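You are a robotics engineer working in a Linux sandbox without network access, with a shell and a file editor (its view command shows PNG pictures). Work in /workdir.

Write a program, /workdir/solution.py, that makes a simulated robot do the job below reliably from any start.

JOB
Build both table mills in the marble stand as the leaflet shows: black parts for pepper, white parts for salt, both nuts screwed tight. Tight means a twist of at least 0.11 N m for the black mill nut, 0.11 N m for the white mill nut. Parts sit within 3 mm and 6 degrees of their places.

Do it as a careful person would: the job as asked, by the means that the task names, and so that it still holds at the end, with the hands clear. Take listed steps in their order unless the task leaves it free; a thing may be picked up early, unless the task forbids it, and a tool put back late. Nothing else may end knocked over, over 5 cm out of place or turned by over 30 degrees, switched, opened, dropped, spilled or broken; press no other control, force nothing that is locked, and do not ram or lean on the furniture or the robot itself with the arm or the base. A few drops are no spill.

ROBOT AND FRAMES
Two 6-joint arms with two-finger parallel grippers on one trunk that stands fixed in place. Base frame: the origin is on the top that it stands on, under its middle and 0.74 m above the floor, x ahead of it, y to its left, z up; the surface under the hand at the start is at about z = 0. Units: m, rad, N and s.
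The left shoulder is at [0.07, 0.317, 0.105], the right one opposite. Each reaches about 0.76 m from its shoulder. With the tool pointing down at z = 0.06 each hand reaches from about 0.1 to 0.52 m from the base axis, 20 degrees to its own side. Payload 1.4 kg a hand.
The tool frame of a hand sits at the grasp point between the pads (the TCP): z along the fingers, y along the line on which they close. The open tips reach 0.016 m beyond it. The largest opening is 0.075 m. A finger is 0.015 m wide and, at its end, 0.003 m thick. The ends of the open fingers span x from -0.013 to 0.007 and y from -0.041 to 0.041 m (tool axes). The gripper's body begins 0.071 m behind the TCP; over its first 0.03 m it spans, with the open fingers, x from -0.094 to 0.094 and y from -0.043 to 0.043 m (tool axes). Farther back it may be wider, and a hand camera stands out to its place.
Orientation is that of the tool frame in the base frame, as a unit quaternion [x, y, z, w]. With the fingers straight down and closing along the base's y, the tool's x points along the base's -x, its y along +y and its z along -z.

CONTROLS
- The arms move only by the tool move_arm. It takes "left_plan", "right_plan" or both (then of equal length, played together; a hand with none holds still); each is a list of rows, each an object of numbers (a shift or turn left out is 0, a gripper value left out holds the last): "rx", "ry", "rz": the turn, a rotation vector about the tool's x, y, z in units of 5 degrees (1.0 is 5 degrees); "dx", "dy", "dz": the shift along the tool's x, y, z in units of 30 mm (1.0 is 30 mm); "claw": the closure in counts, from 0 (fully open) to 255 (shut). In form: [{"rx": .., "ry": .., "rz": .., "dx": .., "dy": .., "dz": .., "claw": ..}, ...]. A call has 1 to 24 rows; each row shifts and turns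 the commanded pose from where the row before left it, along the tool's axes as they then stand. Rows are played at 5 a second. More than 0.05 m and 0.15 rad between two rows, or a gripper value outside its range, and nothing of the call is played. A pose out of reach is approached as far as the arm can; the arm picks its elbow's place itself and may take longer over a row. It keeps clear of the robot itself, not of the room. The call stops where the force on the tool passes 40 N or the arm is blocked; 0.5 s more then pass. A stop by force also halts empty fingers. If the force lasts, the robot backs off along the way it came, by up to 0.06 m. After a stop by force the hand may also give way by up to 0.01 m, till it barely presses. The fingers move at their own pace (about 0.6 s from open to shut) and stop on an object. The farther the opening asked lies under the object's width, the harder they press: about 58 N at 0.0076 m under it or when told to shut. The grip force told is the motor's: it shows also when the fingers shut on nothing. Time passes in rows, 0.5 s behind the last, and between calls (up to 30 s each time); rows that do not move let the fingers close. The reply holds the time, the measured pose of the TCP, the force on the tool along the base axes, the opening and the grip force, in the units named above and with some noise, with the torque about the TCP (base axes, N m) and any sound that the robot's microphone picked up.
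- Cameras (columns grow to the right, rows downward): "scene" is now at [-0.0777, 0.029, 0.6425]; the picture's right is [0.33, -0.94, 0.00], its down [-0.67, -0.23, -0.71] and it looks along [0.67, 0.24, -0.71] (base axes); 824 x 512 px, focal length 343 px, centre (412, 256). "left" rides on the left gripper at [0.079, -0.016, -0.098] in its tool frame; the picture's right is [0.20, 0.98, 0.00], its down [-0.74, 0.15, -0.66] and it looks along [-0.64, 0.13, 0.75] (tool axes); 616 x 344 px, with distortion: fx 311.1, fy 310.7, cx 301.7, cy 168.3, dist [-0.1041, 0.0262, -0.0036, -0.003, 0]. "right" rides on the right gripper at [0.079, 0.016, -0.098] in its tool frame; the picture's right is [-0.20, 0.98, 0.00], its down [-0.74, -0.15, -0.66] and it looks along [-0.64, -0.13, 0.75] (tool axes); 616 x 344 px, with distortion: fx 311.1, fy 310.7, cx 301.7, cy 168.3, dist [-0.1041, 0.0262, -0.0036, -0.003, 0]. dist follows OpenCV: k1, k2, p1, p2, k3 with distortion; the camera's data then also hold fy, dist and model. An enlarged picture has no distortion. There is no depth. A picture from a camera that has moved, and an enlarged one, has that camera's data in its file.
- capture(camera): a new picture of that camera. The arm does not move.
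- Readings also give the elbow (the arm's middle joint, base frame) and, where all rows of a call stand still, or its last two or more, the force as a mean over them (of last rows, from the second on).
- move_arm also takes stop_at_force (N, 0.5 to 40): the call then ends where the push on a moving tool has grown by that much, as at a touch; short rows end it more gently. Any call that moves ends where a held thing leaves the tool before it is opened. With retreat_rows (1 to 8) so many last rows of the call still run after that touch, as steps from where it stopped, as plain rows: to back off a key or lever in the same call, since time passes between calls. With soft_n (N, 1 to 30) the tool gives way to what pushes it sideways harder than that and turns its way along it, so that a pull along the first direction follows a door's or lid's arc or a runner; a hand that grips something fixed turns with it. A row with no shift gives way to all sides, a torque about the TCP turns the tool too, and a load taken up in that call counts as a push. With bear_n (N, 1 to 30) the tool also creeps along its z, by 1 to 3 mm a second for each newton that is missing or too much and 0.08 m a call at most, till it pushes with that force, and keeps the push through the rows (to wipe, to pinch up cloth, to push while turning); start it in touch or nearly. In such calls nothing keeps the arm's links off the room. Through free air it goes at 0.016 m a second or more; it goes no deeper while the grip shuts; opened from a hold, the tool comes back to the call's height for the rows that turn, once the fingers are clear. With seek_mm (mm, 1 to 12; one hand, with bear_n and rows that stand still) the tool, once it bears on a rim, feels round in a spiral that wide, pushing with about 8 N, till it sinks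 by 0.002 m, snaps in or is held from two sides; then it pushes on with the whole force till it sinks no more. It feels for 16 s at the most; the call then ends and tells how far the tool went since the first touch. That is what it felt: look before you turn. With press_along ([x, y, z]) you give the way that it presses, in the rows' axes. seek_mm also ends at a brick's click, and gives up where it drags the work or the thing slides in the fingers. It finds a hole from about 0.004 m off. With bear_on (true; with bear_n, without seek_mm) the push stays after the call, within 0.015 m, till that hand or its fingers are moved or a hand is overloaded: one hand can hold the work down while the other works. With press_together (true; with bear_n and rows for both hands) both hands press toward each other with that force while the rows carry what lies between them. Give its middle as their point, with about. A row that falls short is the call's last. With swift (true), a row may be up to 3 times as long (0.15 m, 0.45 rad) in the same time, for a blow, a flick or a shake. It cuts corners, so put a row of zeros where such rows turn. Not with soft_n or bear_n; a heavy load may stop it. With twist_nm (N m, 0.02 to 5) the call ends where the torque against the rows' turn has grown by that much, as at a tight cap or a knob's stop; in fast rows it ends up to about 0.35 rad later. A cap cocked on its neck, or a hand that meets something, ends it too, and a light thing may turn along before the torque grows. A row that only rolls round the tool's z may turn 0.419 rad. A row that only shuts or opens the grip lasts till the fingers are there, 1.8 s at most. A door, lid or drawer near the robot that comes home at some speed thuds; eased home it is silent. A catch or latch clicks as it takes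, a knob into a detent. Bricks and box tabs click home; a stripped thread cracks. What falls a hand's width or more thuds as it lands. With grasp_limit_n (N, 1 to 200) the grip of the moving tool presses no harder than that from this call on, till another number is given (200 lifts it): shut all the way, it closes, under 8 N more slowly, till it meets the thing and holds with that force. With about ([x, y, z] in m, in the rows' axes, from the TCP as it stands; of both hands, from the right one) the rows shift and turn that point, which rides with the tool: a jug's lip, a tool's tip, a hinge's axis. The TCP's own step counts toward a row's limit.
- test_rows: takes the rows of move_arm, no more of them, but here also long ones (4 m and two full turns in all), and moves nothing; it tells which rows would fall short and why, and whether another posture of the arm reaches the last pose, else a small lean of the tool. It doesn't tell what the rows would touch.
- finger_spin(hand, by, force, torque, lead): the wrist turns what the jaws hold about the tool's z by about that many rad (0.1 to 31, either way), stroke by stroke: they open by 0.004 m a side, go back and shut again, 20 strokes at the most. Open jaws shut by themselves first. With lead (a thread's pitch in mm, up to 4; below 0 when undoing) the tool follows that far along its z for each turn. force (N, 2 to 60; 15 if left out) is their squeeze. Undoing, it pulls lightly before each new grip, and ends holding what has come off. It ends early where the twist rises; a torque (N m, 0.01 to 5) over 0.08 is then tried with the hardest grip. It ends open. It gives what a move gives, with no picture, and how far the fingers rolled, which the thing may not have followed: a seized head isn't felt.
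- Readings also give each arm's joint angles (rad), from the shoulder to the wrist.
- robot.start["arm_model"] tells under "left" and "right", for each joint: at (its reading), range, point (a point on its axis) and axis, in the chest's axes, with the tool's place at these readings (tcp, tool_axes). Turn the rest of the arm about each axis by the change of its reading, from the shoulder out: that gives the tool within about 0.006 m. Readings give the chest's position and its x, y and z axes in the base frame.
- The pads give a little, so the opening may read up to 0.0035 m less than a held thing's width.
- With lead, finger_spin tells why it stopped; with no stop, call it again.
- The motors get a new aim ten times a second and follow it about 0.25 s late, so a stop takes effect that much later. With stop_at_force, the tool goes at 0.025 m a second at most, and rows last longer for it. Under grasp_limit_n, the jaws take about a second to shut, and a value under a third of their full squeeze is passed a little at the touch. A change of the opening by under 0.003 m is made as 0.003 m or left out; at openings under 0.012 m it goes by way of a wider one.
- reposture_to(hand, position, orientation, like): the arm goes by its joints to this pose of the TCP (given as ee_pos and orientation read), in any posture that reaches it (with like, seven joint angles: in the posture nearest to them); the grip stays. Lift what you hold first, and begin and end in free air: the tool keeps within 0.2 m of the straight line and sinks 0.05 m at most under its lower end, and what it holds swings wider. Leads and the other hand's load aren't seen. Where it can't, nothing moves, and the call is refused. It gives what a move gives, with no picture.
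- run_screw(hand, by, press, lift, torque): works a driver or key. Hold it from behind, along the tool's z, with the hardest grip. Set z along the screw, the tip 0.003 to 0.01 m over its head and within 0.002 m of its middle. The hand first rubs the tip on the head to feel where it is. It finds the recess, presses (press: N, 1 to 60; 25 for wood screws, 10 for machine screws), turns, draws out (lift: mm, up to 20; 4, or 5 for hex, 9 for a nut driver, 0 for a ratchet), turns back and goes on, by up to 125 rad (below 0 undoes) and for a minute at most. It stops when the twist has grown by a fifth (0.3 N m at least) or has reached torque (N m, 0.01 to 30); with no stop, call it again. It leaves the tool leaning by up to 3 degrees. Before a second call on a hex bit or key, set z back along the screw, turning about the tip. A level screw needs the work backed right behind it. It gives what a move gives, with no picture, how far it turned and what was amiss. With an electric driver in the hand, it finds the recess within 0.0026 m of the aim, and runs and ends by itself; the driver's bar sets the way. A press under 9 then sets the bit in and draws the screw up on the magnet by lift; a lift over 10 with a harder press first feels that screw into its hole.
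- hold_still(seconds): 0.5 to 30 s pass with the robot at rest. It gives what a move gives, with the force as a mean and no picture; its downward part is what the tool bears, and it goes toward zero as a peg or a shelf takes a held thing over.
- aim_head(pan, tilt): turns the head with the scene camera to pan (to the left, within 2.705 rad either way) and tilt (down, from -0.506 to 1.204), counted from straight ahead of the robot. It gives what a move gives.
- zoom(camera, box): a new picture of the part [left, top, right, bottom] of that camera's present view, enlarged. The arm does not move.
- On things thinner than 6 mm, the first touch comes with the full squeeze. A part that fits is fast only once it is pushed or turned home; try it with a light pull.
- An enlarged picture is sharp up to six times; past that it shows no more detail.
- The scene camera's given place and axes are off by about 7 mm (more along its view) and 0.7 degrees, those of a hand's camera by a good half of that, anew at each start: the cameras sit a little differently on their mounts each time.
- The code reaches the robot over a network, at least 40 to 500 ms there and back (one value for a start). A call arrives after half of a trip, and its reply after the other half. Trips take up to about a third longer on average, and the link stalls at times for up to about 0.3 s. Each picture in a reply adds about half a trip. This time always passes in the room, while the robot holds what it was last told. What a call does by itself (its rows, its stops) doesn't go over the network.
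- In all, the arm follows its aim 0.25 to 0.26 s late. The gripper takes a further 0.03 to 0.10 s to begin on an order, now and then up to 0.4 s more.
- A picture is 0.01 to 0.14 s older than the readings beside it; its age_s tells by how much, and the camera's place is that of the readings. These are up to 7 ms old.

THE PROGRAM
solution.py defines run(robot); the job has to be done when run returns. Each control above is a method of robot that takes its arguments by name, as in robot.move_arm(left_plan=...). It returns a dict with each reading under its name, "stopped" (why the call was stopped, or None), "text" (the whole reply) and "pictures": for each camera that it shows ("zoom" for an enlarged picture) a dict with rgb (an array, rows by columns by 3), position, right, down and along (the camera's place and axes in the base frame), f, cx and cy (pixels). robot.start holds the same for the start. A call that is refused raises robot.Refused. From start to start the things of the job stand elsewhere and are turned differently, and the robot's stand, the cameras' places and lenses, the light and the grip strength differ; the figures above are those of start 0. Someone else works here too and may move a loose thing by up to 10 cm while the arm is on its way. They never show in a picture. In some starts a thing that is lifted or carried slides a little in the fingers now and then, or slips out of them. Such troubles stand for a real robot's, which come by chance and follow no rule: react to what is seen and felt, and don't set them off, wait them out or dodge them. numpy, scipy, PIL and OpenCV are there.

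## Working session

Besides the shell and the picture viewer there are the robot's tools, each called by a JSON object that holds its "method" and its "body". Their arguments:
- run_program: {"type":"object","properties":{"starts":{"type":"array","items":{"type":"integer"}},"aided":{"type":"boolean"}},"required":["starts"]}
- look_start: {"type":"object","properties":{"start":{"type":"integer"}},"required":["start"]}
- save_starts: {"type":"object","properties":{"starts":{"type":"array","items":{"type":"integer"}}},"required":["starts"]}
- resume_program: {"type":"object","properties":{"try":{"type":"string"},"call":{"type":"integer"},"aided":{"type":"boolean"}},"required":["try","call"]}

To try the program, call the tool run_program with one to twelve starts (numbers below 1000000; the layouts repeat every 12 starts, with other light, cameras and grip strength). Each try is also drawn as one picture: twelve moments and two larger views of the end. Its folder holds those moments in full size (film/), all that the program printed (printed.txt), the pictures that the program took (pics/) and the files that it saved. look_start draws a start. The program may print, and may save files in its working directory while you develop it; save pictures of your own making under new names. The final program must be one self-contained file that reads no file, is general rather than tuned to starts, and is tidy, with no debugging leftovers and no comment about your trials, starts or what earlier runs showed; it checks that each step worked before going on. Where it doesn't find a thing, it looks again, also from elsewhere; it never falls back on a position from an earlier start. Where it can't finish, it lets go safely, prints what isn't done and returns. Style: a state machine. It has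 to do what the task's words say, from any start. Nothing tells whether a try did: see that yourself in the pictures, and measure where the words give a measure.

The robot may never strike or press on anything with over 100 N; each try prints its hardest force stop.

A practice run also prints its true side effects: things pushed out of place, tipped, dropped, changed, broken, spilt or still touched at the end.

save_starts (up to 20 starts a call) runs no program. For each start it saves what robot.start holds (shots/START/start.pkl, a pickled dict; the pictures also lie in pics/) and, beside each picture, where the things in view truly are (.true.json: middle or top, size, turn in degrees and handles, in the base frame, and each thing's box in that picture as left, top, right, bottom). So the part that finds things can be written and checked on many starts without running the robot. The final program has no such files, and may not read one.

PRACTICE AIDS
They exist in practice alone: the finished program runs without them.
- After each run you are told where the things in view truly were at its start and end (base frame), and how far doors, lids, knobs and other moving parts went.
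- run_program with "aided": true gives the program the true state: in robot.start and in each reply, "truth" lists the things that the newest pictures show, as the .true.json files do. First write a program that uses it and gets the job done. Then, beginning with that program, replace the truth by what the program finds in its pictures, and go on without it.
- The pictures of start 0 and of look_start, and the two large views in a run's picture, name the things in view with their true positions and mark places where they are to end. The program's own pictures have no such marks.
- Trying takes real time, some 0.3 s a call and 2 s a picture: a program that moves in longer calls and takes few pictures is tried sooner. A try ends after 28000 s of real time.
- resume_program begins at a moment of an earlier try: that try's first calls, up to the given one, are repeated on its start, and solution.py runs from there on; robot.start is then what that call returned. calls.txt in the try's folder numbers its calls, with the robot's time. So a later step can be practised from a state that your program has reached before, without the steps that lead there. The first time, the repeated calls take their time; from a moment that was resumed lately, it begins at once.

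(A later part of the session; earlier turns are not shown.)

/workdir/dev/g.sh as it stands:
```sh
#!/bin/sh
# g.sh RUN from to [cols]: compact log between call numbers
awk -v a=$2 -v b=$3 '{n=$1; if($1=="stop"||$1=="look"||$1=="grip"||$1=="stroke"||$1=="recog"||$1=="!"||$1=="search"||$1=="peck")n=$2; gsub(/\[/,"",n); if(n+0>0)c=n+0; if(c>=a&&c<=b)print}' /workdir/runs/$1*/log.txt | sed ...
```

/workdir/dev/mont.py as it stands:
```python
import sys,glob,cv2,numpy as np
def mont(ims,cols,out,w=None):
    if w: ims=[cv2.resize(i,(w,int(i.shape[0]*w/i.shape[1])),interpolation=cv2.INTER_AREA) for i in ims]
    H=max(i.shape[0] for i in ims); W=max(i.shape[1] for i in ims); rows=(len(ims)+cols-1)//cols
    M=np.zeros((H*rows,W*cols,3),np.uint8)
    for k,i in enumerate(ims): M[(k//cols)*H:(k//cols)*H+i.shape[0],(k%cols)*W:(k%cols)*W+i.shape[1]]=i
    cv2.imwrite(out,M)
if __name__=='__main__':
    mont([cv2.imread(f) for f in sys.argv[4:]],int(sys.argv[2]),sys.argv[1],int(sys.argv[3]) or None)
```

{"method": "run_program", "body": {"starts": [61,62,63,66,68,69,71,64], "aided": true}}

```text
start 61: the program ran to its end; ended at 1699 s after 1049 calls; force stops 0; side effects: none; picture: runs/039_start61/film.png
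truly, at the start (base frame, m): marble mill stand middle [0.312, 0.384, 0.013], turned -88.0 degrees; peppercorn jar middle [0.242, 0.067, 0.074], turned -109.0 degrees; mill spring middle [0.375, 0.201, 0.008], turned 155.0 degrees; black grinding ring middle [0.216, 0.576, 0.012], turned -27.0 degrees; black grinding cone middle [0.235, 0.187, 0.01], turned -142.0 degrees; steel mill crown middle [0.332, 0.037, 0.025], turned -16.0 degrees; rock salt jar middle [0.148, 0.178, 0.074], turned 73.0 degrees; mill spring middle [0.14, 0.485, 0.008], turned 35.0 degrees; white grinding ring middle [0.413, 0.468, 0.012], turned 43.0 degrees; white grinding cone middle [0.294, 0.238, 0.01], turned 167.0 degrees; steel mill crown middle [0.333, 0.143, 0.025], turned 11.0 degrees; black mill nut middle [0.325, 0.584, 0.009], turned -145.0 degrees; white mill nut middle [0.447, 0.168, 0.009], turned 34.0 degrees; red crossbar middle [0.35, -0.25, 0.021], turned 0.0 degrees; black thumb nut middle [0.415, -0.38, 0.009], turned -180.0 degrees; bar rest middle [0.35, -0.205, 0.007], turned 0.0 degrees
truly, at the end (base frame, m): marble mill stand middle [0.313, 0.384, 0.013], turned -88.0 degrees; peppercorn jar middle [0.32, 0.441, 0.086], turned -119.0 degrees; mill spring middle [0.323, 0.331, 0.116], turned -139.0 degrees; steel mill crown middle [0.325, 0.33, 0.127], turned -1.0 degrees; rock salt jar middle [0.324, 0.331, 0.086], turned 66.0 degrees; white grinding ring middle [0.323, 0.33, 0.12], turned -85.0 degrees; steel mill crown middle [0.32, 0.44, 0.127], turned 39.0 degrees; black mill nut middle [0.32, 0.441, 0.16], turned 179.0 degrees; white mill nut middle [0.324, 0.331, 0.16], turned 49.0 degrees

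start 62: the program ran to its end; ended at 665 s after 695 calls; force stops 0; side effects: none; picture: runs/039_start62/film.png
truly, at the start (base frame, m): marble mill stand middle [0.304, 0.42, 0.013], turned -92.0 degrees; peppercorn jar middle [0.406, 0.322, 0.074], turned -6.0 degrees; mill spring middle [0.357, 0.159, 0.008], turned -17.0 degrees; black grinding ring middle [0.275, 0.624, 0.012], turned -71.0 degrees; black grinding cone middle [0.127, 0.495, 0.01], turned -115.0 degrees; steel mill crown middle [0.31, 0.053, 0.025], turned -144.0 degrees; rock salt jar middle [0.137, -0.029, 0.074], turned 165.0 degrees; mill spring middle [0.56, 0.514, 0.008], turned 93.0 degrees; white grinding ring middle [0.35, 0.582, 0.012], turned -179.0 degrees; white grinding cone middle [0.393, 0.078, 0.01], turned -159.0 degrees; steel mill crown middle [0.338, 0.236, 0.025], turned 138.0 degrees; white mill nut middle [0.414, 0.225, 0.009], turned 76.0 degrees; red crossbar middle [0.35, -0.25, 0.021], turned 0.0 degrees; black thumb nut middle [0.415, -0.38, 0.009], turned -180.0 degrees; bar rest middle [0.35, -0.205, 0.007], turned 0.0 degrees; funnel bridge middle [0.35, -0.165, 0.018], turned 0.0 degrees
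truly, at the end (base frame, m): marble mill stand middle [0.304, 0.42, 0.013], turned -92.0 degrees; peppercorn jar middle [0.31, 0.364, 0.045], turned -106.0 degrees; mill spring middle [0.357, 0.159, 0.008], turned -17.0 degrees; black grinding ring middle [0.275, 0.624, 0.012], turned -71.0 degrees; black grinding cone middle [0.127, 0.495, 0.01], turned -115.0 degrees; steel mill crown middle [0.31, 0.053, 0.025], turned -144.0 degrees; rock salt jar middle [0.179, -0.031, 0.074], turned -150.0 degrees; mill spring middle [0.56, 0.514, 0.008], turned 93.0 degrees; white grinding ring middle [0.35, 0.582, 0.012], turned -179.0 degrees; white grinding cone middle [0.393, 0.078, 0.01], turned -159.0 degrees; steel mill crown middle [0.338, 0.236, 0.025], turned 138.0 degrees; white mill nut middle [0.414, 0.225, 0.009], turned 76.0 degrees

start 63: the program ran to its end; ended at 1607 s after 1416 calls; force stops 0; side effects: none; picture: runs/039_start63/film.png
truly, at the start (base frame, m): marble mill stand middle [0.368, 0.299, 0.013], turned -89.0 degrees; peppercorn jar middle [0.404, 0.023, 0.074], turned 116.0 degrees; mill spring middle [0.451, 0.374, 0.008], turned -151.0 degrees; black grinding ring middle [0.417, 0.106, 0.012], turned -120.0 degrees; black grinding cone middle [0.407, 0.441, 0.01], turned -131.0 degrees; steel mill crown middle [0.558, -0.094, 0.025], turned -149.0 degrees; rock salt jar middle [0.208, 0.096, 0.074], turned -10.0 degrees; mill spring middle [0.292, 0.373, 0.008], turned 109.0 degrees; white grinding ring middle [0.142, 0.427, 0.012], turned -114.0 degrees; steel mill crown middle [0.315, 0.092, 0.025], turned 99.0 degrees; black mill nut middle [0.345, 0.577, 0.009], turned -175.0 degrees; white mill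 nut middle [0.397, -0.076, 0.009], turned 50.0 degrees; red crossbar middle [0.4, -0.3, 0.021], turned 0.0 degrees; bar rest middle [0.4, -0.255, 0.007], turned 0.0 degrees; funnel bridge middle [0.4, -0.215, 0.018], turned 0.0 degrees; black thumb nut middle [0.465, -0.43, 0.009], turned -180.0 degrees
truly, at the end (base frame, m): marble mill stand middle [0.369, 0.299, 0.013], turned -89.0 degrees; peppercorn jar middle [0.377, 0.355, 0.086], turned 3.0 degrees; mill spring middle [0.378, 0.245, 0.116], turned 143.0 degrees; black grinding ring middle [0.377, 0.355, 0.12], turned 140.0 degrees; black grinding cone middle [0.377, 0.355, 0.134], turned 148.0 degrees; steel mill crown middle [0.379, 0.245, 0.127], turned 13.0 degrees; rock salt jar middle [0.379, 0.245, 0.086], turned -72.0 degrees; steel mill crown middle [0.376, 0.355, 0.127], turned -3.0 degrees; black mill nut middle [0.377, 0.355, 0.16], turned -7.0 degrees; white mill nut middle [0.379, 0.245, 0.16], turned 10.0 degrees

start 66: the program ran to its end; ended at 2197 s after 2400 calls; force stops 0; side effects: tm pepper ring is still touched; picture: runs/039_start66/film.png
truly, at the start (base frame, m): marble mill stand middle [0.395, 0.281, 0.013], turned 92.0 degrees; peppercorn jar middle [0.456, -0.12, 0.074], turned 90.0 degrees; mill spring middle [0.238, 0.095, 0.017], turned -112.0 degrees; black grinding ring middle [0.436, -0.045, 0.012], turned 68.0 degrees; black grinding cone middle [0.125, 0.014, 0.01], turned -112.0 degrees; steel mill crown middle [0.493, -0.294, 0.025], turned 43.0 degrees; rock salt jar middle [0.276, -0.214, 0.074], turned 151.0 degrees; mill spring middle [0.483, 0.184, 0.008], turned 120.0 degrees; white grinding ring middle [0.524, 0.258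, 0.012], turned 119.0 degrees; white grinding cone middle [0.105, 0.143, 0.01], turned 12.0 degrees; steel mill crown middle [0.326, 0.047, 0.025], turned 95.0 degrees; black mill nut middle [0.138, 0.237, 0.009], turned -56.0 degrees; white mill nut middle [0.263, -0.009, 0.009], turned -8.0 degrees; funnel bridge middle [0.4, -0.415, 0.018], turned 0.0 degrees; bar rest middle [0.4, -0.455, 0.007], turned 0.0 degrees; mill parts board middle [0.256, 0.184, 0.01], turned -91.0 degrees
truly, at the end (base frame, m): marble mill stand middle [0.397, 0.281, 0.013], turned 92.0 degrees; peppercorn jar middle [0.397, 0.221, 0.088], turned 125.0 degrees; mill spring middle [0.391, 0.22, 0.117], turned 163.0 degrees; black grinding ring middle [0.4, 0.219, 0.133], turned 33.0 degrees; black grinding cone middle [0.125, 0.014, 0.01], turned -112.0 degrees; steel mill crown middle [0.493, -0.294, 0.025], turned 43.0 degrees; rock salt jar middle [0.387, 0.335, 0.086], turned -142.0 degrees; mill spring middle [0.387, 0.336, 0.116], turned 115.0 degrees; white grinding ring middle [0.388, 0.336, 0.12], turned 89.0 degrees; white grinding cone middle [0.105, 0.143, 0.01], turned 12.0 degrees; steel mill crown middle [0.326, 0.047, 0.025], turned 95.0 degrees; black mill nut middle [0.138, 0.237, 0.009], turned -56.0 degrees; white mill nut middle [0.263, -0.009, 0.009], turned -8.0 degrees; mill parts board middle [0.256, 0.184, 0.01], turned -91.0 degrees; leaflet middle [0.625, 0.002, 0.133], turned -91.0 degrees
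RuntimeError('cap')

start 68: the program ran to its end; ended at 1500 s after 1389 calls; force stops 0; side effects: none; picture: runs/039_start68/film.png
truly, at the start (base frame, m): marble mill stand middle [0.412, 0.259, 0.013], turned -122.0 degrees; peppercorn jar middle [0.455, -0.009, 0.074], turned -128.0 degrees; mill spring middle [0.27, 0.062, 0.006], turned 26.0 degrees; black grinding ring middle [0.216, 0.347, 0.012], turned -115.0 degrees; black grinding cone middle [0.571, 0.346, 0.01], turned 92.0 degrees; steel mill crown middle [0.46, -0.116, 0.025], turned 2.0 degrees; rock salt jar middle [0.146, -0.013, 0.074], turned 91.0 degrees; mill spring middle [0.184, 0.26, 0.017], turned -70.0 degrees; white grinding ring middle [0.275, 0.412, 0.012], turned -28.0 degrees; white grinding cone middle [0.185, -0.191, 0.01], turned -79.0 degrees; steel mill crown middle [0.244, -0.291, 0.025], turned -5.0 degrees; black mill nut middle [0.385, 0.08, 0.009], turned -74.0 degrees; white mill nut middle [0.326, -0.057, 0.009], turned -21.0 degrees; funnel bridge middle [0.4, -0.365, 0.018], turned 0.0 degrees; bar rest middle [0.4, -0.405, 0.007], turned 0.0 degrees; red crossbar middle [0.4, -0.45, 0.021], turned 0.0 degrees
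truly, at the end (base frame, m): marble mill stand middle [0.413, 0.259, 0.013], turned -122.0 degrees; peppercorn jar middle [0.45, 0.302, 0.086], turned 104.0 degrees; black grinding cone middle [0.45, 0.302, 0.134], turned 51.0 degrees; steel mill crown middle [0.45, 0.301, 0.127], turned -19.0 degrees; rock salt jar middle [0.392, 0.208, 0.086], turned 137.0 degrees; steel mill crown middle [0.393, 0.208, 0.127], turned 73.0 degrees; black mill nut middle [0.45, 0.302, 0.16], turned -104.0 degrees; white mill nut middle [0.392, 0.208, 0.16], turned 25.0 degrees

start 69: the program ran to its end; ended at 821 s after 868 calls; force stops 0; side effects: none; picture: runs/039_start69/film.png
truly, at the start (base frame, m): marble mill stand middle [0.33, 0.273, 0.013], turned -87.0 degrees; peppercorn jar middle [0.365, 0.026, 0.074], turned -91.0 degrees; mill spring middle [0.532, 0.458, 0.008], turned 140.0 degrees; steel mill crown middle [0.494, -0.123, 0.025], turned -122.0 degrees; rock salt jar middle [0.219, 0.049, 0.074], turned -175.0 degrees; mill spring middle [0.391, 0.133, 0.008], turned 48.0 degrees; white grinding cone middle [0.223, 0.119, 0.01], turned 154.0 degrees; steel mill crown middle [0.11, -0.091, 0.025], turned 122.0 degrees; black mill nut middle [0.287, 0.121, 0.009], turned 44.0 degrees; white mill nut middle [0.116, 0.209, 0.009], turned -85.0 degrees; funnel bridge middle [0.35, -0.265, 0.018], turned 0.0 degrees; red crossbar middle [0.35, -0.35, 0.021], turned 0.0 degrees; bar rest middle [0.35, -0.305, 0.007], turned 0.0 degrees; black thumb nut middle [0.415, -0.48, 0.009], turned -180.0 degrees; leaflet middle [0.577, 0.147, 0.133], turned -89.0 degrees; mill parts board middle [0.195, 0.285, 0.01], turned -90.0 degrees
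truly, at the end (base frame, m): marble mill stand middle [0.33, 0.273, 0.013], turned -87.0 degrees; peppercorn jar middle [0.337, 0.328, 0.086], turned -50.0 degrees; mill spring middle [0.338, 0.328, 0.116], turned 120.0 degrees; black grinding ring middle [0.294, 0.44, 0.012], turned 132.0 degrees; black grinding cone middle [0.237, 0.445, 0.01], turned -155.0 degrees; steel mill crown middle [0.494, -0.123, 0.025], turned -122.0 degrees; rock salt jar middle [0.341, 0.218, 0.086], turned -125.0 degrees; mill spring middle [0.056, 0.164, 0.006], turned 93.0 degrees; white grinding cone middle [0.223, 0.119, 0.01], turned 154.0 degrees; steel mill crown middle [0.11, -0.091, 0.025], turned 122.0 degrees; black mill nut middle [0.287, 0.121, 0.009], turned 44.0 degrees; white mill nut middle [0.116, 0.209, 0.009], turned -85.0 degrees

start 71: the program ran to its end; ended at 1537 s after 1305 calls; force stops 0; side effects: none; picture: runs/039_start71/film.png
truly, at the start (base frame, m): marble mill stand middle [0.384, 0.333, 0.013], turned -99.0 degrees; peppercorn jar middle [0.432, 0.147, 0.074], turned -21.0 degrees; mill spring middle [0.512, 0.507, 0.008], turned 72.0 degrees; black grinding ring middle [0.318, 0.162, 0.012], turned 78.0 degrees; black grinding cone middle [0.215, 0.566, 0.01], turned -12.0 degrees; steel mill crown middle [0.508, -0.095, 0.025], turned 36.0 degrees; rock salt jar middle [0.363, 0.064, 0.074], turned -89.0 degrees; mill spring middle [0.374, 0.512, 0.008], turned -35.0 degrees; white grinding ring middle [0.149, 0.389, 0.012], turned -16.0 degrees; white grinding cone middle [0.432, 0.513, 0.01], turned 147.0 degrees; steel mill crown middle [0.19, 0.129, 0.025], turned 83.0 degrees; black mill nut middle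 [0.126, 0.201, 0.009], turned -10.0 degrees; white mill nut middle [0.429, 0.033, 0.009], turned -45.0 degrees; red crossbar middle [0.4, -0.3, 0.021], turned 0.0 degrees; bar rest middle [0.4, -0.255, 0.007], turned 0.0 degrees; funnel bridge middle [0.4, -0.215, 0.018], turned 0.0 degrees
truly, at the end (base frame, m): marble mill stand middle [0.385, 0.333, 0.013], turned -99.0 degrees; peppercorn jar middle [0.403, 0.387, 0.086], turned 133.0 degrees; mill spring middle [0.403, 0.387, 0.116], turned -167.0 degrees; black grinding cone middle [0.403, 0.387, 0.134], turned 5.0 degrees; steel mill crown middle [0.385, 0.278, 0.127], turned -118.0 degrees; rock salt jar middle [0.385, 0.278, 0.086], turned 36.0 degrees; mill spring middle [0.385, 0.278, 0.116], turned 25.0 degrees; white grinding ring middle [0.385, 0.278, 0.12], turned -57.0 degrees; white grinding cone middle [0.385, 0.278, 0.134], turned -158.0 degrees; steel mill crown middle [0.404, 0.387, 0.127], turned -60.0 degrees; black mill nut middle [0.403, 0.387, 0.16], turned -99.0 degrees; white mill nut middle [0.385, 0.278, 0.16], turned -86.0 degrees

start 64: the program ran to its end; ended at 1988 s after 1551 calls; force stops 0; side effects: none; picture: runs/039_start64/film.png
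truly, at the start (base frame, m): marble mill stand middle [0.338, 0.267, 0.013], turned -91.0 degrees; peppercorn jar middle [0.152, 0.009, 0.074], turned -17.0 degrees; mill spring middle [0.327, 0.04, 0.008], turned 61.0 degrees; black grinding ring middle [0.466, 0.256, 0.012], turned 56.0 degrees; black grinding cone middle [0.435, 0.351, 0.01], turned -29.0 degrees; steel mill crown middle [0.226, -0.203, 0.025], turned -3.0 degrees; rock salt jar middle [0.461, -0.208, 0.074], turned -94.0 degrees; mill spring middle [0.411, 0.414, 0.008], turned -139.0 degrees; white grinding ring middle [0.157, 0.236, 0.012], turned 41.0 degrees; steel mill crown middle [0.402, 0.102, 0.025], turned 177.0 degrees; black mill nut middle [0.31, 0.421, 0.009], turned -99.0 degrees; white mill nut middle [0.492, 0.396, 0.009], turned -48.0 degrees; funnel bridge middle [0.4, -0.315, 0.018], turned 0.0 degrees; bar rest middle [0.4, -0.355, 0.007], turned 0.0 degrees; red crossbar middle [0.4, -0.4, 0.021], turned 0.0 degrees; mill parts board middle [0.245, 0.235, 0.01], turned -90.0 degrees
truly, at the end (base frame, m): marble mill stand middle [0.338, 0.267, 0.013], turned -91.0 degrees; peppercorn jar middle [0.348, 0.323, 0.086], turned -32.0 degrees; black grinding ring middle [0.348, 0.324, 0.12], turned -73.0 degrees; black grinding cone middle [0.348, 0.324, 0.134], turned -62.0 degrees; steel mill crown middle [0.346, 0.213, 0.127], turned -146.0 degrees; rock salt jar middle [0.347, 0.213, 0.086], turned -65.0 degrees; mill spring middle [0.346, 0.212, 0.116], turned -92.0 degrees; steel mill crown middle [0.348, 0.323, 0.127], turned 122.0 degrees; black mill nut middle [0.348, 0.323, 0.16], turned 143.0 degrees; white mill nut middle [0.347, 0.213, 0.16], turned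 -67.0 degrees
```

```bash
cd /workdir/dev; ls ../runs | tail -9; python sm.py 039 | cut -c1-220
```

```text
038_start9
039_start61
039_start62
039_start63
039_start64
039_start66
039_start68
039_start69
039_start71
039_start61 
   @53  deliver: injected: the held thing left the tool
   jap:o/7e1.2 jas:o/8e0.3 spp:oo/7e1.2 sps:oo/14e2.1 rip:xxo/9e0.5 ris:o/9e0.6 cop:oo/6e0.9 cos:oo/8e1.5 crp:oxxxxxxxxo/21e1.0 crs:oxo/10e0.7 nup:xo/7e0.8 tight(21+1.6,1.6,1.5,.38,.43,.46,.06,.48,.06,.07 h140.21) nus:o/
   @1047  both mills are built
   [1049 t1697 cpu179] 394 MB END
039_start62 
   @75  deliver: injected: the held thing left the tool
   @148  pick: the black jar is not where it was seen
   @215  pick: the black jar is not where it was seen
   @280  pick: the black jar is not where it was seen
   @347  shove black jar [18.8 51.7  0. ]
   @347  pick: the black jar is not where it was seen
   @415  deliver: the left arm did not get to where it was sent
   @490  deliver: the left arm did not get to where it was sent
   @547  deliver: the left arm did not get to where it was sent
   @548  survey: the marble stand and its labels are not in sight
   @557  survey: the marble stand and its labels are not in sight
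   @566  survey: the marble stand and its labels are not in sight
   @575  survey: the marble stand and its labels are not in sight
   @584  survey: the marble stand and its labels are not in sight
   @593  survey: the marble stand and its labels are not in sight
   @602  survey: the marble stand and its labels are not in sight
   @611  survey: the marble stand and its labels are not in sight
   @620  survey: the marble stand and its labels are not in sight
   @629  survey: the marble stand and its labels are not in sight
   @638  survey: the marble stand and its labels are not in sight
   @647  survey: the marble stand and its labels are not in sight
   @656  survey: the marble stand and its labels are not in sight
   @665  survey: the marble stand and its labels are not in sight
   @674  survey: the marble stand and its labels are not in sight
   @683  not done: the pepper mill lacks its jar, spring, ring, cone, crown, nut
   @683  not done: the salt mill lacks its jar, spring, ring, cone, crown, nut
   [695 t665 cpu281] 418 MB END
039_start63 jap:o/8e0.7 jas:o/6e0.6 
   @176  deliver: injected: the held thing left the tool
   spp:oo/6e1.2 sps:oxo/7e0.9 
   ! 324 ['heard: thud']
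   @322  deliver: injected: the held thing left the tool
   @367  deliver: the left arm stopped in row 5 (left hand): the held thing left the tool
   rip:xxxxxxo/19e0.8 ris:xxo/13e0.8 
   ! 583 ['heard: thud']
   @581  deliver: the left arm stopped in row 11 (left hand): the held thing left the tool
   cop:oxo/7e0.4 
   @771  deliver: injected: the held thing left the tool
   cos:oo/7e1.3 crp:oxxxxxxo/18e2.8 
   @954  deliver: injected: the held thing left the tool
   crs:oxxxo/13e0.9 nup:o/10e1.4 tight(23+1.6,1.5,.55,.07,.06 h140.3) 
   @1234  deliver: injected: the held thing left the tool
   nus:o/7e1.4 tight(21+1.5,1.5,1.5,1.3,.15,.05 h140.03) 
   @1414  both mills are built
   [1416 t1606 cpu264] 416 MB END
039_start64 jap:o/5e0.7 
   @96  deliver: injected: the held thing left the tool
   jas:o/8e0.7 spp:oo/6e0.7 
   ! 271 ['heard: thud']
   @269  deliver: injected: the held thing left the tool
   sps:oo/6e0.8 rip:o/7e0.4 
   ! 553 ['heard: thud']
   @551  deliver: injected: the held thing left the tool
   ris:o/10e0.8 cop:oxo/7e1.1 cos:oo/6e1.0 
   @764  deliver: injected: the held thing left the tool
   crp:oo/9e0.6 
   @866  deliver: the left arm stopped in row 5 (left hand): the held thing left the tool
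   @906  deliver: the left arm stopped in row 20 (left hand): the held thing left the tool
   R1 R1 
   @1095  shove steel crown [54.2 -9.6  0. ]
   @1095  pick: the steel crown is not where it was seen
   crs:oo/8e0.8 nup:o/9e0.5 tight(22+1.6,1.6,1.3,.41,.45,.08,.06 h140.19) nus:xo/7e0.4 tight(21+1.6,1.6,1.5,.12,.14 h140.25) 
   @1549  both mills are built
   [1551 t1987 cpu302] 418 MB END
039_start66 jas:o/6e1.4 jap:o/6e1.1 sps:oo/7e0.4 
   @207  deliver: injected: the held thing left the tool
   ! 300 ['left hand out of reach, approached as far as the arm can: row 5 (row 5: joint 4 at its end (
   ! 302 ['left hand out of reach, approached as far as the arm can: row 3 (row 3: joint 4 at its end (
   @310 oxo the spring of the pepper mill does not sit right
   @310  regrip: the fingers did not get round the steel spring
   @352  the spring of the pepper mill does not sit right
   @374  the spring of the pepper mill does not sit right
   @396  the spring of the pepper mill does not sit right
   @396  regrip: the steel spring was lost from sight
   @438  the spring of the pepper mill does not sit right
   @464  the spring of the pepper mill does not sit right
   @488  the spring of the pepper mill does not sit right
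   @488  regrip: the steel spring was lost from sight
   @491  watch 527 ['left', 'right', 'scene'] 2
   @491  watch 542 ['left', 'right', 'scene'] 3
   spp:/40e9.6 ris:o/9e0.6 
   @637 xxxxxxxxxxxx fit_in: the ring does not come in line with the pepper mill
   ! 807 ['heard: thud']
   @806  deliver: injected: the held thing left the tool
   @849 xxxx fit_in: the ring is not seen at the pepper mill
   @992 xxxxxxxx fit_in: the ring does not come in line with the pepper mill
   @1128 xxxxxxxx fit_in: the ring is not seen at the pepper mill
   @1306 xxxxxxxx fit_in: the ring is not seen at the pepper mill
   @1498 xxxxxxxxxxxx fit_in: the ring does not come in line with the pepper mill
   @1713 xxxxxxxx fit_in: the ring does not come in line with the pepper mill
   @1886 xxxxxxxxxxxxxxxx fit_in: the ring keeps catching on the pepper mill
   @2091 xxxxxxxx fit_in: the ring does not come in line with the pepper mill
   @2261 xxxxxxxxxxxx Traceback (most recent call last):
   @2261  try: mill.run(robot)
   @2261  RuntimeError: cap
   [2401 t2196 cpu606] 424 MB END
039_start68 
   @67  deliver: injected: the held thing left the tool
   jap:o/5e0.9 jas:o/5e0.8 
   ! 297 ['heard: thud']
   @295  deliver: injected: the held thing left the tool
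   @362  deliver: the right arm stopped in row 14 (right hand): the held thing left the tool
   spp:oo/6e0.5 
   @462  pick: the fingers did not get round the steel spring
   sps:oo/6e0.8 rip:o/7e0.6 
   @688  deliver: injected: the held thing left the tool
   ris:o/10e0.8 cop:oo/6e0.7 cos:oo/7e1.1 crp:oxxo/13e0.9 
   @969  deliver: injected: the held thing left the tool
   crs:oxo/11e0.8 nup:o/7e0.5 tight(19+1.5,1.5,1.5,1.5,1.5,.65,.09,.1 h140.1) nus:o/7e0.7 tight(19+1.5,1.5,1.5,1.5,1.5,.16,.12 h139.95) 
   @1387  both mills are built
   [1389 t1500 cpu252] 411 MB END
039_start69 jap:o/6e1.1 
   @108  deliver: injected: the held thing left the tool
   jas:o/9e0.7 spp:oo/8e0.5 
   @419  deliver: injected: the held thing left the tool
   @425  watch 468 ['left', 'right', 'scene'] 2
   @482  the spring of the salt mill does not sit right
   @482  regrip: the steel spring was lost from sight
   @528  the spring of the salt mill does not sit right
   @528  regrip: the steel spring was lost from sight
   @531  watch 573 ['left', 'right', 'scene'] 2
   @581  the spring of the salt mill does not sit right
   @581  regrip: the steel spring was lost from sight
   @627  the spring of the salt mill does not sit right
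   @627  regrip: the steel spring was lost from sight
   @673  the spring of the salt mill does not sit right
   @673  regrip: the steel spring was lost from sight
   @676  watch 722 ['left', 'right', 'scene'] 2
   @736  the spring of the salt mill does not sit right
   @736  regrip: the steel spring was lost from sight
   @739  watch 781 ['left', 'right', 'scene'] 2
   @789  the spring of the salt mill does not sit right
   @789  regrip: the steel spring was lost from sight
   @792  watch 834 ['left', 'right', 'scene'] 2
   @792  watch 849 ['left', 'right', 'scene'] 3
   @863  the spring of the salt mill does not sit right
   @863  regrip: the steel spring was lost from sight
   @865  not done: the pepper mill lacks its ring, cone, crown, nut
   @865  not done: the salt mill lacks its ring, cone, crown, nut
   [868 t820 cpu248] 405 MB END
039_start71 jap:o/7e3.1 jas:o/5e1.1 spp:oxo/7e0.5 sps:oo/8e0.4 rip:o/7e1.0 S328 S339 S352 S360 ris:o/8e0.4 
   @420  pick: the black cone was lost from sight
   cop:oxxo/10e2.5 cos:oxxo/9e1.3 crp:oo/9e0.6 
   @643  deliver: injected: the held thing left the tool
   crs:oo/8e0.9 
   @781  deliver: injected: the held thing left the tool
   nup:xo/9e1.2 tight(20+1.5,1.5,1.5,1.5,1.5,1.5,.73,.17,.19 h139.29) 
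   @1014  deliver: the left arm stopped in row 6 (left hand): the held thing left the tool
   nus:o/7e1.1 tight(20+1.5,1.5,1.5,1.5,1.5,1.5,1.2,.19,.22 h140.04) 
   @1303  both mills are built
   [1305 t1537 cpu232] 420 MB END
```

```bash
cd /workdir/dev; sh g.sh 039_start69 395 535 190
```

```text
 395 G [0.3 0.6 135.5] 1.3 true [0. 1. 135. 1. 0.] l[3.5 0.8 133.2]0.71/0.64 r[0.1 0.4 135.5]0.82/0.68 h0.76[3.6 0.4 132.5] e[-0.3 0.4 135.3]
 peck 395 ok [0.2 0.5] play 0.7 next [0.2 0.2]
 400 G [0.8 0.3 96.7] 1.0 true [1. 0. 96. 0. 0.] l[1.4 0.5 96.3]0.71/0.67 r[0.9 1. 95.9]0.78/0.78
the spring of the pepper mill is in place
[404 t402 cpu115] PICK left steel spring [392.7 133.5 8.] lean 0.54 side 0.0 open 0.033 hold 0.011
 recog 407 spring+1.0:0.79/0.78 spring+1.0:0.79/0.78 spring+0.0:0.66/0.64 spring+0.0:0.47/0.43 pale 1.14 det 1.67 off [-6.4 -9. -3.5]
 look 410 0.75 d1.5 [0.2 -0.9 61.2]
 look 412 0.73 d1.2 [1.9 1. 37.]
 look 414 0.73 d1.2 [2.3 0.3 25.2]
 look 416 0.72 d1.2 [3.1 0.1 24.6]
 grip 419 [3.1 0. 24.6] -> [4.7 -0. 24.] [-0.5 0. -0.9] w 0.0116 0.67
[419 t420 cpu117] DELIVER
 INJECT 421 steel spring row 8 at [349.9 198.7 203.8]
deliver: injected: the held thing left the tool
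[423 t426 cpu117] RECOVER
[425 t429 cpu117] SURVEY
 changes 453 []
 UNMATCHED [('mill spring', array([56., 164., 6.]), 90)]
 stand [331.6 274.] -88.0 lack [('ring', 'white')] clutter 9 crs0.86 crs0.80 nub0.87 cob0.81 cow0.85 nuw0.93 rib0.94
 463 G [-2.7 -7.5 90.9] 0.8 true [-3. 110. 96. 0. 0.] l[-4.6 -8. 93.1]0.88/0.50 r nopart
 watch 468 ['left', 'right', 'scene'] 2
 476 G [-0.9 -8.3 88.8] 1.0 true [-3. 110. 96. 0. 0.] l[-3.9 -8.2 92.8]0.88/0.51 r nopart s[-0.6 -10.2 89.5]0.87/0.48
 482 G [-2.2 4.2 136.3] 1.0 true [-3. 110. 96. 0. 0.] l nopart r nopart s[-4.8 5.3 138.2]0.87/0.47
[482 t465 cpu135] REGRIP
the spring of the salt mill does not sit right
 look 484 0.33 d0.1 [4.4 -0.6 64.2]
regrip: the steel spring was lost from sight
[484 t475 cpu136] RECOVER
[485 t478 cpu136] SURVEY
 changes 514 []
 UNMATCHED [('mill spring', array([56., 164., 6.]), 90)]
 stand [331.6 274.] -88.0 lack [('ring', 'white')] clutter 9 crs0.86 crs0.80 nub0.87 cob0.81 cow0.85 nuw0.93 rib0.94
 524 G [-7.5 -7.2 95.4] 1.7 true [-3. 110. 96. 0. 0.] l[-4.6 -8.2 93.4]0.86/0.50 r[-9.7 -8.1 94.8]0.80/0.51
 528 G [-2.9 0.2 132.5] 1.0 true [-3. 110. 96. 0. 0.] l nopart r[-3.7 -2.6 133.]0.99/0.43
[528 t508 cpu149] REGRIP
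the spring of the salt mill does not sit right
 look 530 0.38 d0.3 [-5.3 -0.2 62.]
regrip: the steel spring was lost from sight
[530 t517 cpu149] RECOVER
[531 t519 cpu149] SURVEY
 changes 558 []
 UNMATCHED [('mill spring', array([56., 164., 6.]), 90)]
 stand [331.6 274.] -88.0 lack [('ring', 'white')] clutter 9 crs0.86 crs0.80 nub0.87 cob0.80 cow0.85 nuw0.93 rib0.94
```

```bash
cd /workdir/dev; sh g.sh 039_start66 195 560 200 | head -150
```

```text
 look 196 0.71 d1.0 [0.9 -1.3 60.]
 look 198 0.71 d0.9 [0. 1. 38.7]
 look 200 0.69 d1.0 [1.1 1. 27.3]
 look 202 0.71 d1.0 [1. 0.5 25.4]
 look 204 0.73 d1.1 [2.4 -1. 25.2]
 grip 207 [2.4 0. 25.2] -> [2.3 0.7 24.1] [-0.3 0. -0.9] w 0.0111 0.62
[207 t224 cpu39] DELIVER
 INJECT 209 steel spring row 4 at [305.5 124. 121.3]
deliver: injected: the held thing left the tool
[211 t229 cpu39] RECOVER
[212 t230 cpu39] SURVEY
 stand [396.8 282.1] 92.0 lack [] clutter 8 crs0.88 crs0.85 nuw0.91 nub0.83 cow0.86 cob0.89 rib0.98 riw0.87 sps0.76
[236 t234 cpu47] PICK left steel spring [247.1 98.1 17.] lean 0.35 side 0.0 open 0.033 hold 0.011
 recog 239 spring+1.0:0.70/0.68 spring+1.0:0.70/0.68 spring-0.1:0.61/0.58 spring+0.0:0.39/0.34 pale 1.07 det 1.25 off [-2. -1.3 -5.5]
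 look 242 0.65 d1.2 [0.3 -3.1 59.7]
 look 244 0.63 d1.1 [1.9 0.9 37.2]
 look 246 0.61 d1.1 [2.4 0.2 27.]
 grip 249 [2.4 -0. 27.] -> [0.5 1.2 24.6] [-0.3 -0. -0.9] w 0.0117 0.6
[249 t262 cpu49] DELIVER
 258 G [-0.2 3.7 176.7] 2.0 true [-3. 4. 176. 2. 0.] l[0.9 3.7 175.]0.63/0.59 r[0.4 3.9 177.5]0.80/0.63 h0.75[4.2 3.6 173.] e[1.5 1.7 174.1]
 262 G [-1.7 1.2 158.6] 1.1 true [-5. 2. 158. 1. 0.] l[-0.4 1.1 157.4]0.68/0.58 r[-1.5 1.5 159.]0.78/0.49 h0.72[1.7 1.2 154.5] e[-2.3 1.5 158.9]
 266 G [-0.9 0.8 154.8] 1.2 true [-4. 1. 154. 2. 0.] l[0.4 0.7 153.6]0.70/0.64 r[-0.7 1.4 155.2]0.70/0.41 h0.68[2.8 1.1 150.9] e[-1.1 0.6 155.2]
 270 G [1.7 0.5 151.1] 1.1 true [-3. 1. 154. 2. 0.] l[1.5 0.6 152.8]0.69/0.60 r[-0.4 0.6 148.2]0.73/0.43 h0.53[3.2 0.3 145.1] e[-0.3 -0.2 153.7]
 grip 273 [0.8 1.1 24.1] -> [0.8 1.1 26.5] [-0.3 0. -0.9] w 0.0117 0.53
 274 G [0.3 -2.5 150.7] 1.3 true [-4. -2. 154. 2. 0.] l[1.3 -2.6 151.4]0.69/0.53 r[-0.9 -2. 149.]0.69/0.50 h0.63[2.9 -2.3 145.7] e[1.7 -0.8 152.2]
 278 G [2.3 -1.3 151.5] 1.5 true [-3. 0. 157. 2. 0.] l[3. -1.3 153.6]0.69/0.57 r[-0.2 -1.8 148.1]0.76/0.51 h0.66[5.5 -2.3 141.9] e[0.6 -1.4 153.3]
 grip 281 [-0. 1.4 27.2] -> [-0.1 1.1 25.3] [-0.3 -0. -0.9] w 0.0117 0.62
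 282 G [-1.3 1.6 152.2] 0.3 true [-6. 2. 156. 2. 0.] l[-0.4 1.6 154.3]0.69/0.62 r nopart e[-1.3 0.6 150.3]
 286 G [0.9 0.8 152.] 0.8 true [-6. 1. 157. 2. 0.] l[-1. 1. 155.]0.69/0.63 r[-1.8 1.3 147.8]0.78/0.40 h0.51[3.2 1. 147.5] e[-0.9 0.4 152.6]
 290 G [-1. -0.1 143.5] 1.9 true [-7. 0. 148. 2. 0.] l[-2.5 0.1 146.3]0.69/0.63 r[-3.9 0.5 139.1]0.66/0.40 h0.52[2.2 0.1 138.6] e[-0.1 0.2 143.4]
 peck 290 ok [-0.7 -0.1] play 1.5 next [-0.2 0.]
 grip 294 [0.8 1. 24.6] -> [-6.4 0.8 29.6] [0.5 0. -0.9] w 0.0111 0.62
 295 G [0. 0.4 135.7] 51.8 true [-8. 1. 146. 19. 2.] l[-0.7 0.6 137.9]0.69/0.62 r nopart e[2.1 0.6 140.]
 peck 295 MISS [6.2 -1.] play 0.7 next [-0.2 0.]
 299 G [-4.4 0.6 129.2] 51.6 true [-12. 2. 140. 18. 0.] l[-5.1 0.8 131.3]0.65/0.55 r nopart e[-8.2 1.2 130.2]
 peck 299 ok [1.6 -0.9] play 0.7 next [0. 0.]
 ! 300 ['left hand out of reach, approached as far as the arm can: row 5 (row 5: joint 4 at its end (1 is at the shoulder); short by 0.004 m and 0.087 rad)']
 stop 300 row 5 : F [1.2 0.5 1.2]
 ! 302 ['left hand out of reach, approached as far as the arm can: row 3 (row 3: joint 4 at its end (1 is at the shoulder); short by 0.006 m and 0.0 rad)']
 no mill in right 304
 304 G [-3.4 0.4 86.6] 0.6 true [-9. 1. 96. 0. 0.] l[-7.3 0.5 93.2]0.75/0.73
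 308 G [-1.5 3.1 137.1] 0.2 true [-9. 1. 96. 0. 0.] l[-4.1 3.3 140.1]0.71/0.46 r nopart
 310 G [-0.6 2.9 136.3] 0.2 true [-9. 1. 96. 0. 0.] l[-1.5 3.2 137.4]0.72/0.51 r nopart
[310 t313 cpu71] REGRIP
the spring of the pepper mill does not sit right
 look 312 0.64 d1.2 [-2. 1.7 61.3]
 look 314 0.61 d1.3 [-2.6 0. 39.]
 look 316 0.59 d1.3 [0.7 -1.1 28.3]
 look 318 0.62 d1.1 [2.8 -1. 27.9]
 look 320 0.72 d1.3 [3.7 -1.2 24.1]
regrip: the fingers did not get round the steel spring
[320 t329 cpu72] RECOVER
[321 t331 cpu72] SURVEY
 stand [396.9 282.1] 92.0 lack [] clutter 8 crs0.88 crs0.85 nuw0.91 nub0.84 cow0.86 cob0.89 rib0.98 riw0.87
 352 G [-8.4 0.7 95.4] 1.0 true [-9. 1. 96. 0. 0.] l[-6.8 0.5 92.7]0.68/0.71 r[-9.1 0.6 95.4]0.74/0.67
[352 t358 cpu85] REGRIP
the spring of the pepper mill does not sit right
 look 354 0.67 d1.2 [-2.7 1.4 59.4]
 look 356 0.64 d1.2 [2.9 -0. 40.4]
 look 358 0.65 d1.2 [0.8 0. 25.6]
 look 360 0.64 d1.2 [0.6 0.2 26.1]
 look 362 0.62 d1.2 [0.5 0.3 26.6]
 grip 366 [0.5 0. 26.6] -> [2. 0.9 26.8] [-0.4 -0. -0.9] w 0.0111 0.66
 367 G [-8.6 1.5 103.8] 0.9 true [-8. 1. 103. 0. 0.] l[-5. 1.2 101.3]0.67/0.66 r[-8.9 0.8 103.9]0.76/0.54 h0.63[-4. 0.5 98.6] e[-2.9 2.8 102.7]
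 370 G [-8.8 1.4 103.8] 1.4 true [-9. 1. 103. 0. 0.] l[-5.6 1.1 101.5]0.69/0.64 r[-8.9 1.1 103.8]0.76/0.57 h0.66[-4.1 0.7 98.] e[-8.6 1.5 103.8]
 374 G [-9.1 1.1 95.7] 0.7 true [-9. 2. 96. 0. 0.] l[-5.8 0.9 92.6]0.74/0.72 r[-10. 1.1 95.4]0.74/0.71
[374 t384 cpu87] REGRIP
the spring of the pepper mill does not sit right
 look 376 0.68 d1.1 [-0.1 0.1 63.2]
 look 378 0.69 d1.1 [2.4 0.6 40.3]
 look 380 0.68 d1.2 [1.9 -0.1 25.4]
 385 G [-8.1 3.9 103.4] 1.2 true [-8. 4. 103. 1. 0.] l[-5.6 3.7 101.6]0.66/0.63 r[-8.1 3.4 103.6]0.74/0.56 h0.68[-4.7 3.1 99.4] e[-5.9 2.4 102.4]
 388 G [-8.1 3.8 103.5] 1.2 true [-8. 4. 103. 1. 0.] l[-5.7 3.6 101.8]0.67/0.60 r[-8.2 3.2 103.7]0.75/0.56 h0.68[-4.6 2.9 99.3] e[-8.1 3.9 103.4]
 392 G [-7.9 -3.2 99.3] 0.4 true [-11. -6. 97. 59. 0.] l[-3.8 -4.1 95.8]0.69/0.45 r[-9.4 -3.5 99.1]0.70/0.48
 396 G [-1.8 -7.8 133.6] 0.6 true [-11. -6. 97. 59. 0.] l[-2.7 -8.6 134.]0.69/0.45 r nopart
[396 t400 cpu91] REGRIP
the spring of the pepper mill does not sit right
 look 398 0.46 d0.9 [4.1 -9. 67.]
 look 400 0.37 d0.9 [3.4 -1. 37.5]
 look 402 0.28 d0.6 [3.2 -0. 28.5]
regrip: the steel spring was lost from sight
[402 t408 cpu92] RECOVER
[403 t411 cpu92] SURVEY
 stand [396.9 282.1] 92.0 lack [] clutter 8 crs0.88 crs0.86 nuw0.91 nub0.83 cow0.86 cob0.89 rib0.98 riw0.86
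 434 G [-6.5 -0.5 95.4] 1.2 true [-10. -4. 97. 64. 0.] l[-3.7 -1.2 91.4]0.69/0.44 r[-7.6 -0.6 95.4]0.70/0.50
 438 G [-0.4 8.4 131.] 1.2 true [-10. -4. 97. 64. 0.] l[-0.9 9.1 131.5]0.66/0.55 r nopart
[438 t438 cpu107] REGRIP
the spring of the pepper mill does not sit right
 look 440 0.35 d1.0 [-3.6 -0.5 55.]
 look 442 0.42 d0.9 [2.4 0.6 41.5]
 look 444 0.38 d1.0 [3.4 -0.9 25.2]
 look 446 0.39 d0.9 [4. 0. 25.1]
 look 448 0.38 d1.0 [-0.6 0.4 27.8]
 grip 452 [-0.6 0. 27.8] -> [-1.8 1.3 26.7] [-0.3 -0. -0.9] w 0.005 0.55
 453 G [-7.9 2.8 102.9] 3.1 true [-7. 5. 97. 67. 1.] l[-6.3 2.6 102.1]0.68/0.55 r[-8.1 3.1 102.5]0.75/0.45 h0.63[-6.6 3. 102.] e[-8. 1. 104.1]
 456 G [-8.1 2.7 102.9] 3.5 true [-7. 5. 97. 67. 1.] l[-6.5 2.6 102.]0.67/0.54 r[-8.2 3.2 102.6]0.75/0.44 h0.56[-6.8 3.1 102.3] e[-7.9 2.8 102.9]
 460 G [-7.9 5.7 92.] 1.5 true [-9. 3. 94. 90. 0.] l[-6.4 5.9 89.5]0.72/0.51 r[-8.3 6.1 92.4]0.68/0.57
[464 t466 cpu110] REGRIP
the spring of the pepper mill does not sit right
 look 466 0.40 d0.9 [1.4 -1. 63.2]
 look 468 0.42 d0.7 [2.4 -0.3 39.5]
 look 470 0.45 d0.7 [2.4 0.6 27.5]
 grip 475 [2.6 -0. 26.9] -> [1.9 0.3 22.1] [-0.8 -0. -0.6] w 0.0155 0.57
 476 G [-7.4 2. 98.8] 35.4 true [-8. 2. 97. 90. 0.] l[-6.6 2. 98.9]0.73/0.57 r[-8. 2.4 97.6]0.75/0.45 h0.62[-7.2 2.4 99.3] e[-9.6 3.6 95.9]
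 480 G [-6.7 1.9 98.6] 35.9 true [-8. 2. 97. 90. 0.] l[-6. 1.9 98.6]0.74/0.57 r[-7.7 2.3 96.9]0.76/0.39 h0.67[-6.6 2.2 98.9] e[-7.4 2. 98.9]
 484 G [-6.5 1.1 96.6] 1.9 true [-9. 2. 94. 90. 0.] l nopart r[-7.5 1.8 96.4]0.71/0.45
 488 G [-1.9 -7.7 133.7] 0.5 true [-9. 2. 94. 90. 0.] l[-3.1 -8.4 134.2]0.71/0.46 r nopart
[488 t485 cpu115] REGRIP
the spring of the pepper mill does not sit right
 look 490 0.49 d0.8 [7.4 0.7 67.]
regrip: the steel spring was lost from sight
[490 t490 cpu115] RECOVER
[491 t492 cpu115] SURVEY
 stand [396.9 282.] 92.0 lack [] clutter 8 crs0.87 crs0.85 nuw0.91 nub0.83 cow0.86 cob0.89 rib0.98 riw0.90
 522 G [6. -0.5 98.5] 1.3 true [-9. 2. 94. 90. 0.] l nopart r[7.1 -0.2 98.4]0.72/0.46
 524 G [-1.2 7. 139.8] 3.5 true [-9. 2. 94. 90. 0.] l[-6.2 7.8 145.3]0.68/0.49 r nopart
 526 G [-0.7 6.8 131.6] 0.4 true [-9. 2. 94. 90. 0.] l[-2.6 7.8 133.5]0.70/0.43 r nopart
 watch 527 ['left', 'right', 'scene'] 2
 535 G [-2.5 0.7 95.9] 0.4 true [-9. 2. 94. 90. 0.] l nopart r[-3. 1. 95.9]0.73/0.48 s nopart
 538 G [-1.2 6.9 139.7] 3.4 true [-9. 2. 94. 90. 0.] l[-5.8 7.7 144.8]0.68/0.48 r nopart s nopart
 541 G [-0.6 6.9 131.5] 0.3 true [-9. 2. 94. 90. 0.] l[-1.9 7.8 132.9]0.69/0.44 r nopart s nopart
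 watch 542 ['left', 'right', 'scene'] 3
 550 G [-2.1 2.8 89.4] 0.3 true [-9. 2. 94. 90. 0.] l nopart r[-3.3 1. 90.1]0.71/0.44 s[-2.9 4.5 88.4]0.78/0.45
 553 G [-1.2 6.9 139.6] 3.0 true [-9. 2. 94. 90. 0.] l[-6.2 7.8 145.1]0.67/0.48 r nopart s nopart
 556 G [-0.7 6.9 131.6] 0.8 true [-9. 2. 94. 90. 0.] l[-2.4 7.8 133.4]0.69/0.44 r nopart s nopart
the spring of the pepper mill is in place
```

```bash
cd /workdir/dev; cat ovs.py; ls ../runs/039_start66/ov | awk -F_ '$1>=250 && $1<=300' | tr '\n' ' '; python ovs.py 039_start66 3 520 256 258 260 262 268 270 284 286 290
```

```text
import sys,glob,cv2,os
from mont import mont
run,cols,w=sys.argv[1],int(sys.argv[2]),int(sys.argv[3]); sel=[]
F=sorted(glob.glob(f'/workdir/runs/{run}*/ov/*.jpg'),key=lambda f:int(f.split('_')[-1][:-4]))
for a in sys.argv[4:]:
    lo,hi=(a.split('-')*2)[:2]
    sel+=[f for f in F if int(lo)<=int(os.path.basename(f)[:4])<=int(hi)]
mont([cv2.imread(f) for f in sel],cols,'/tmp/a.png',w or None)
0255_82.jpg 0255_83.jpg 0258_84.jpg 0261_85.jpg 0261_86.jpg 0262_87.jpg 0265_88.jpg 0265_89.jpg 0266_90.jpg 0269_91.jpg 0269_92.jpg 0270_93.jpg 0273_94.jpg 0273_95.jpg 0274_96.jpg 0277_97.jpg 0277_98.jpg 0278_99.jpg 0281_100.jpg 0281_101.jpg 0282_102.jpg 0285_103.jpg 0285_104.jpg 0286_105.jpg 0289_106.jpg 0289_107.jpg 0290_108.jpg 0294_109.jpg 0294_110.jpg 0295_111.jpg 0298_112.jpg 0298_113.jpg 0299_114.jpg 
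```

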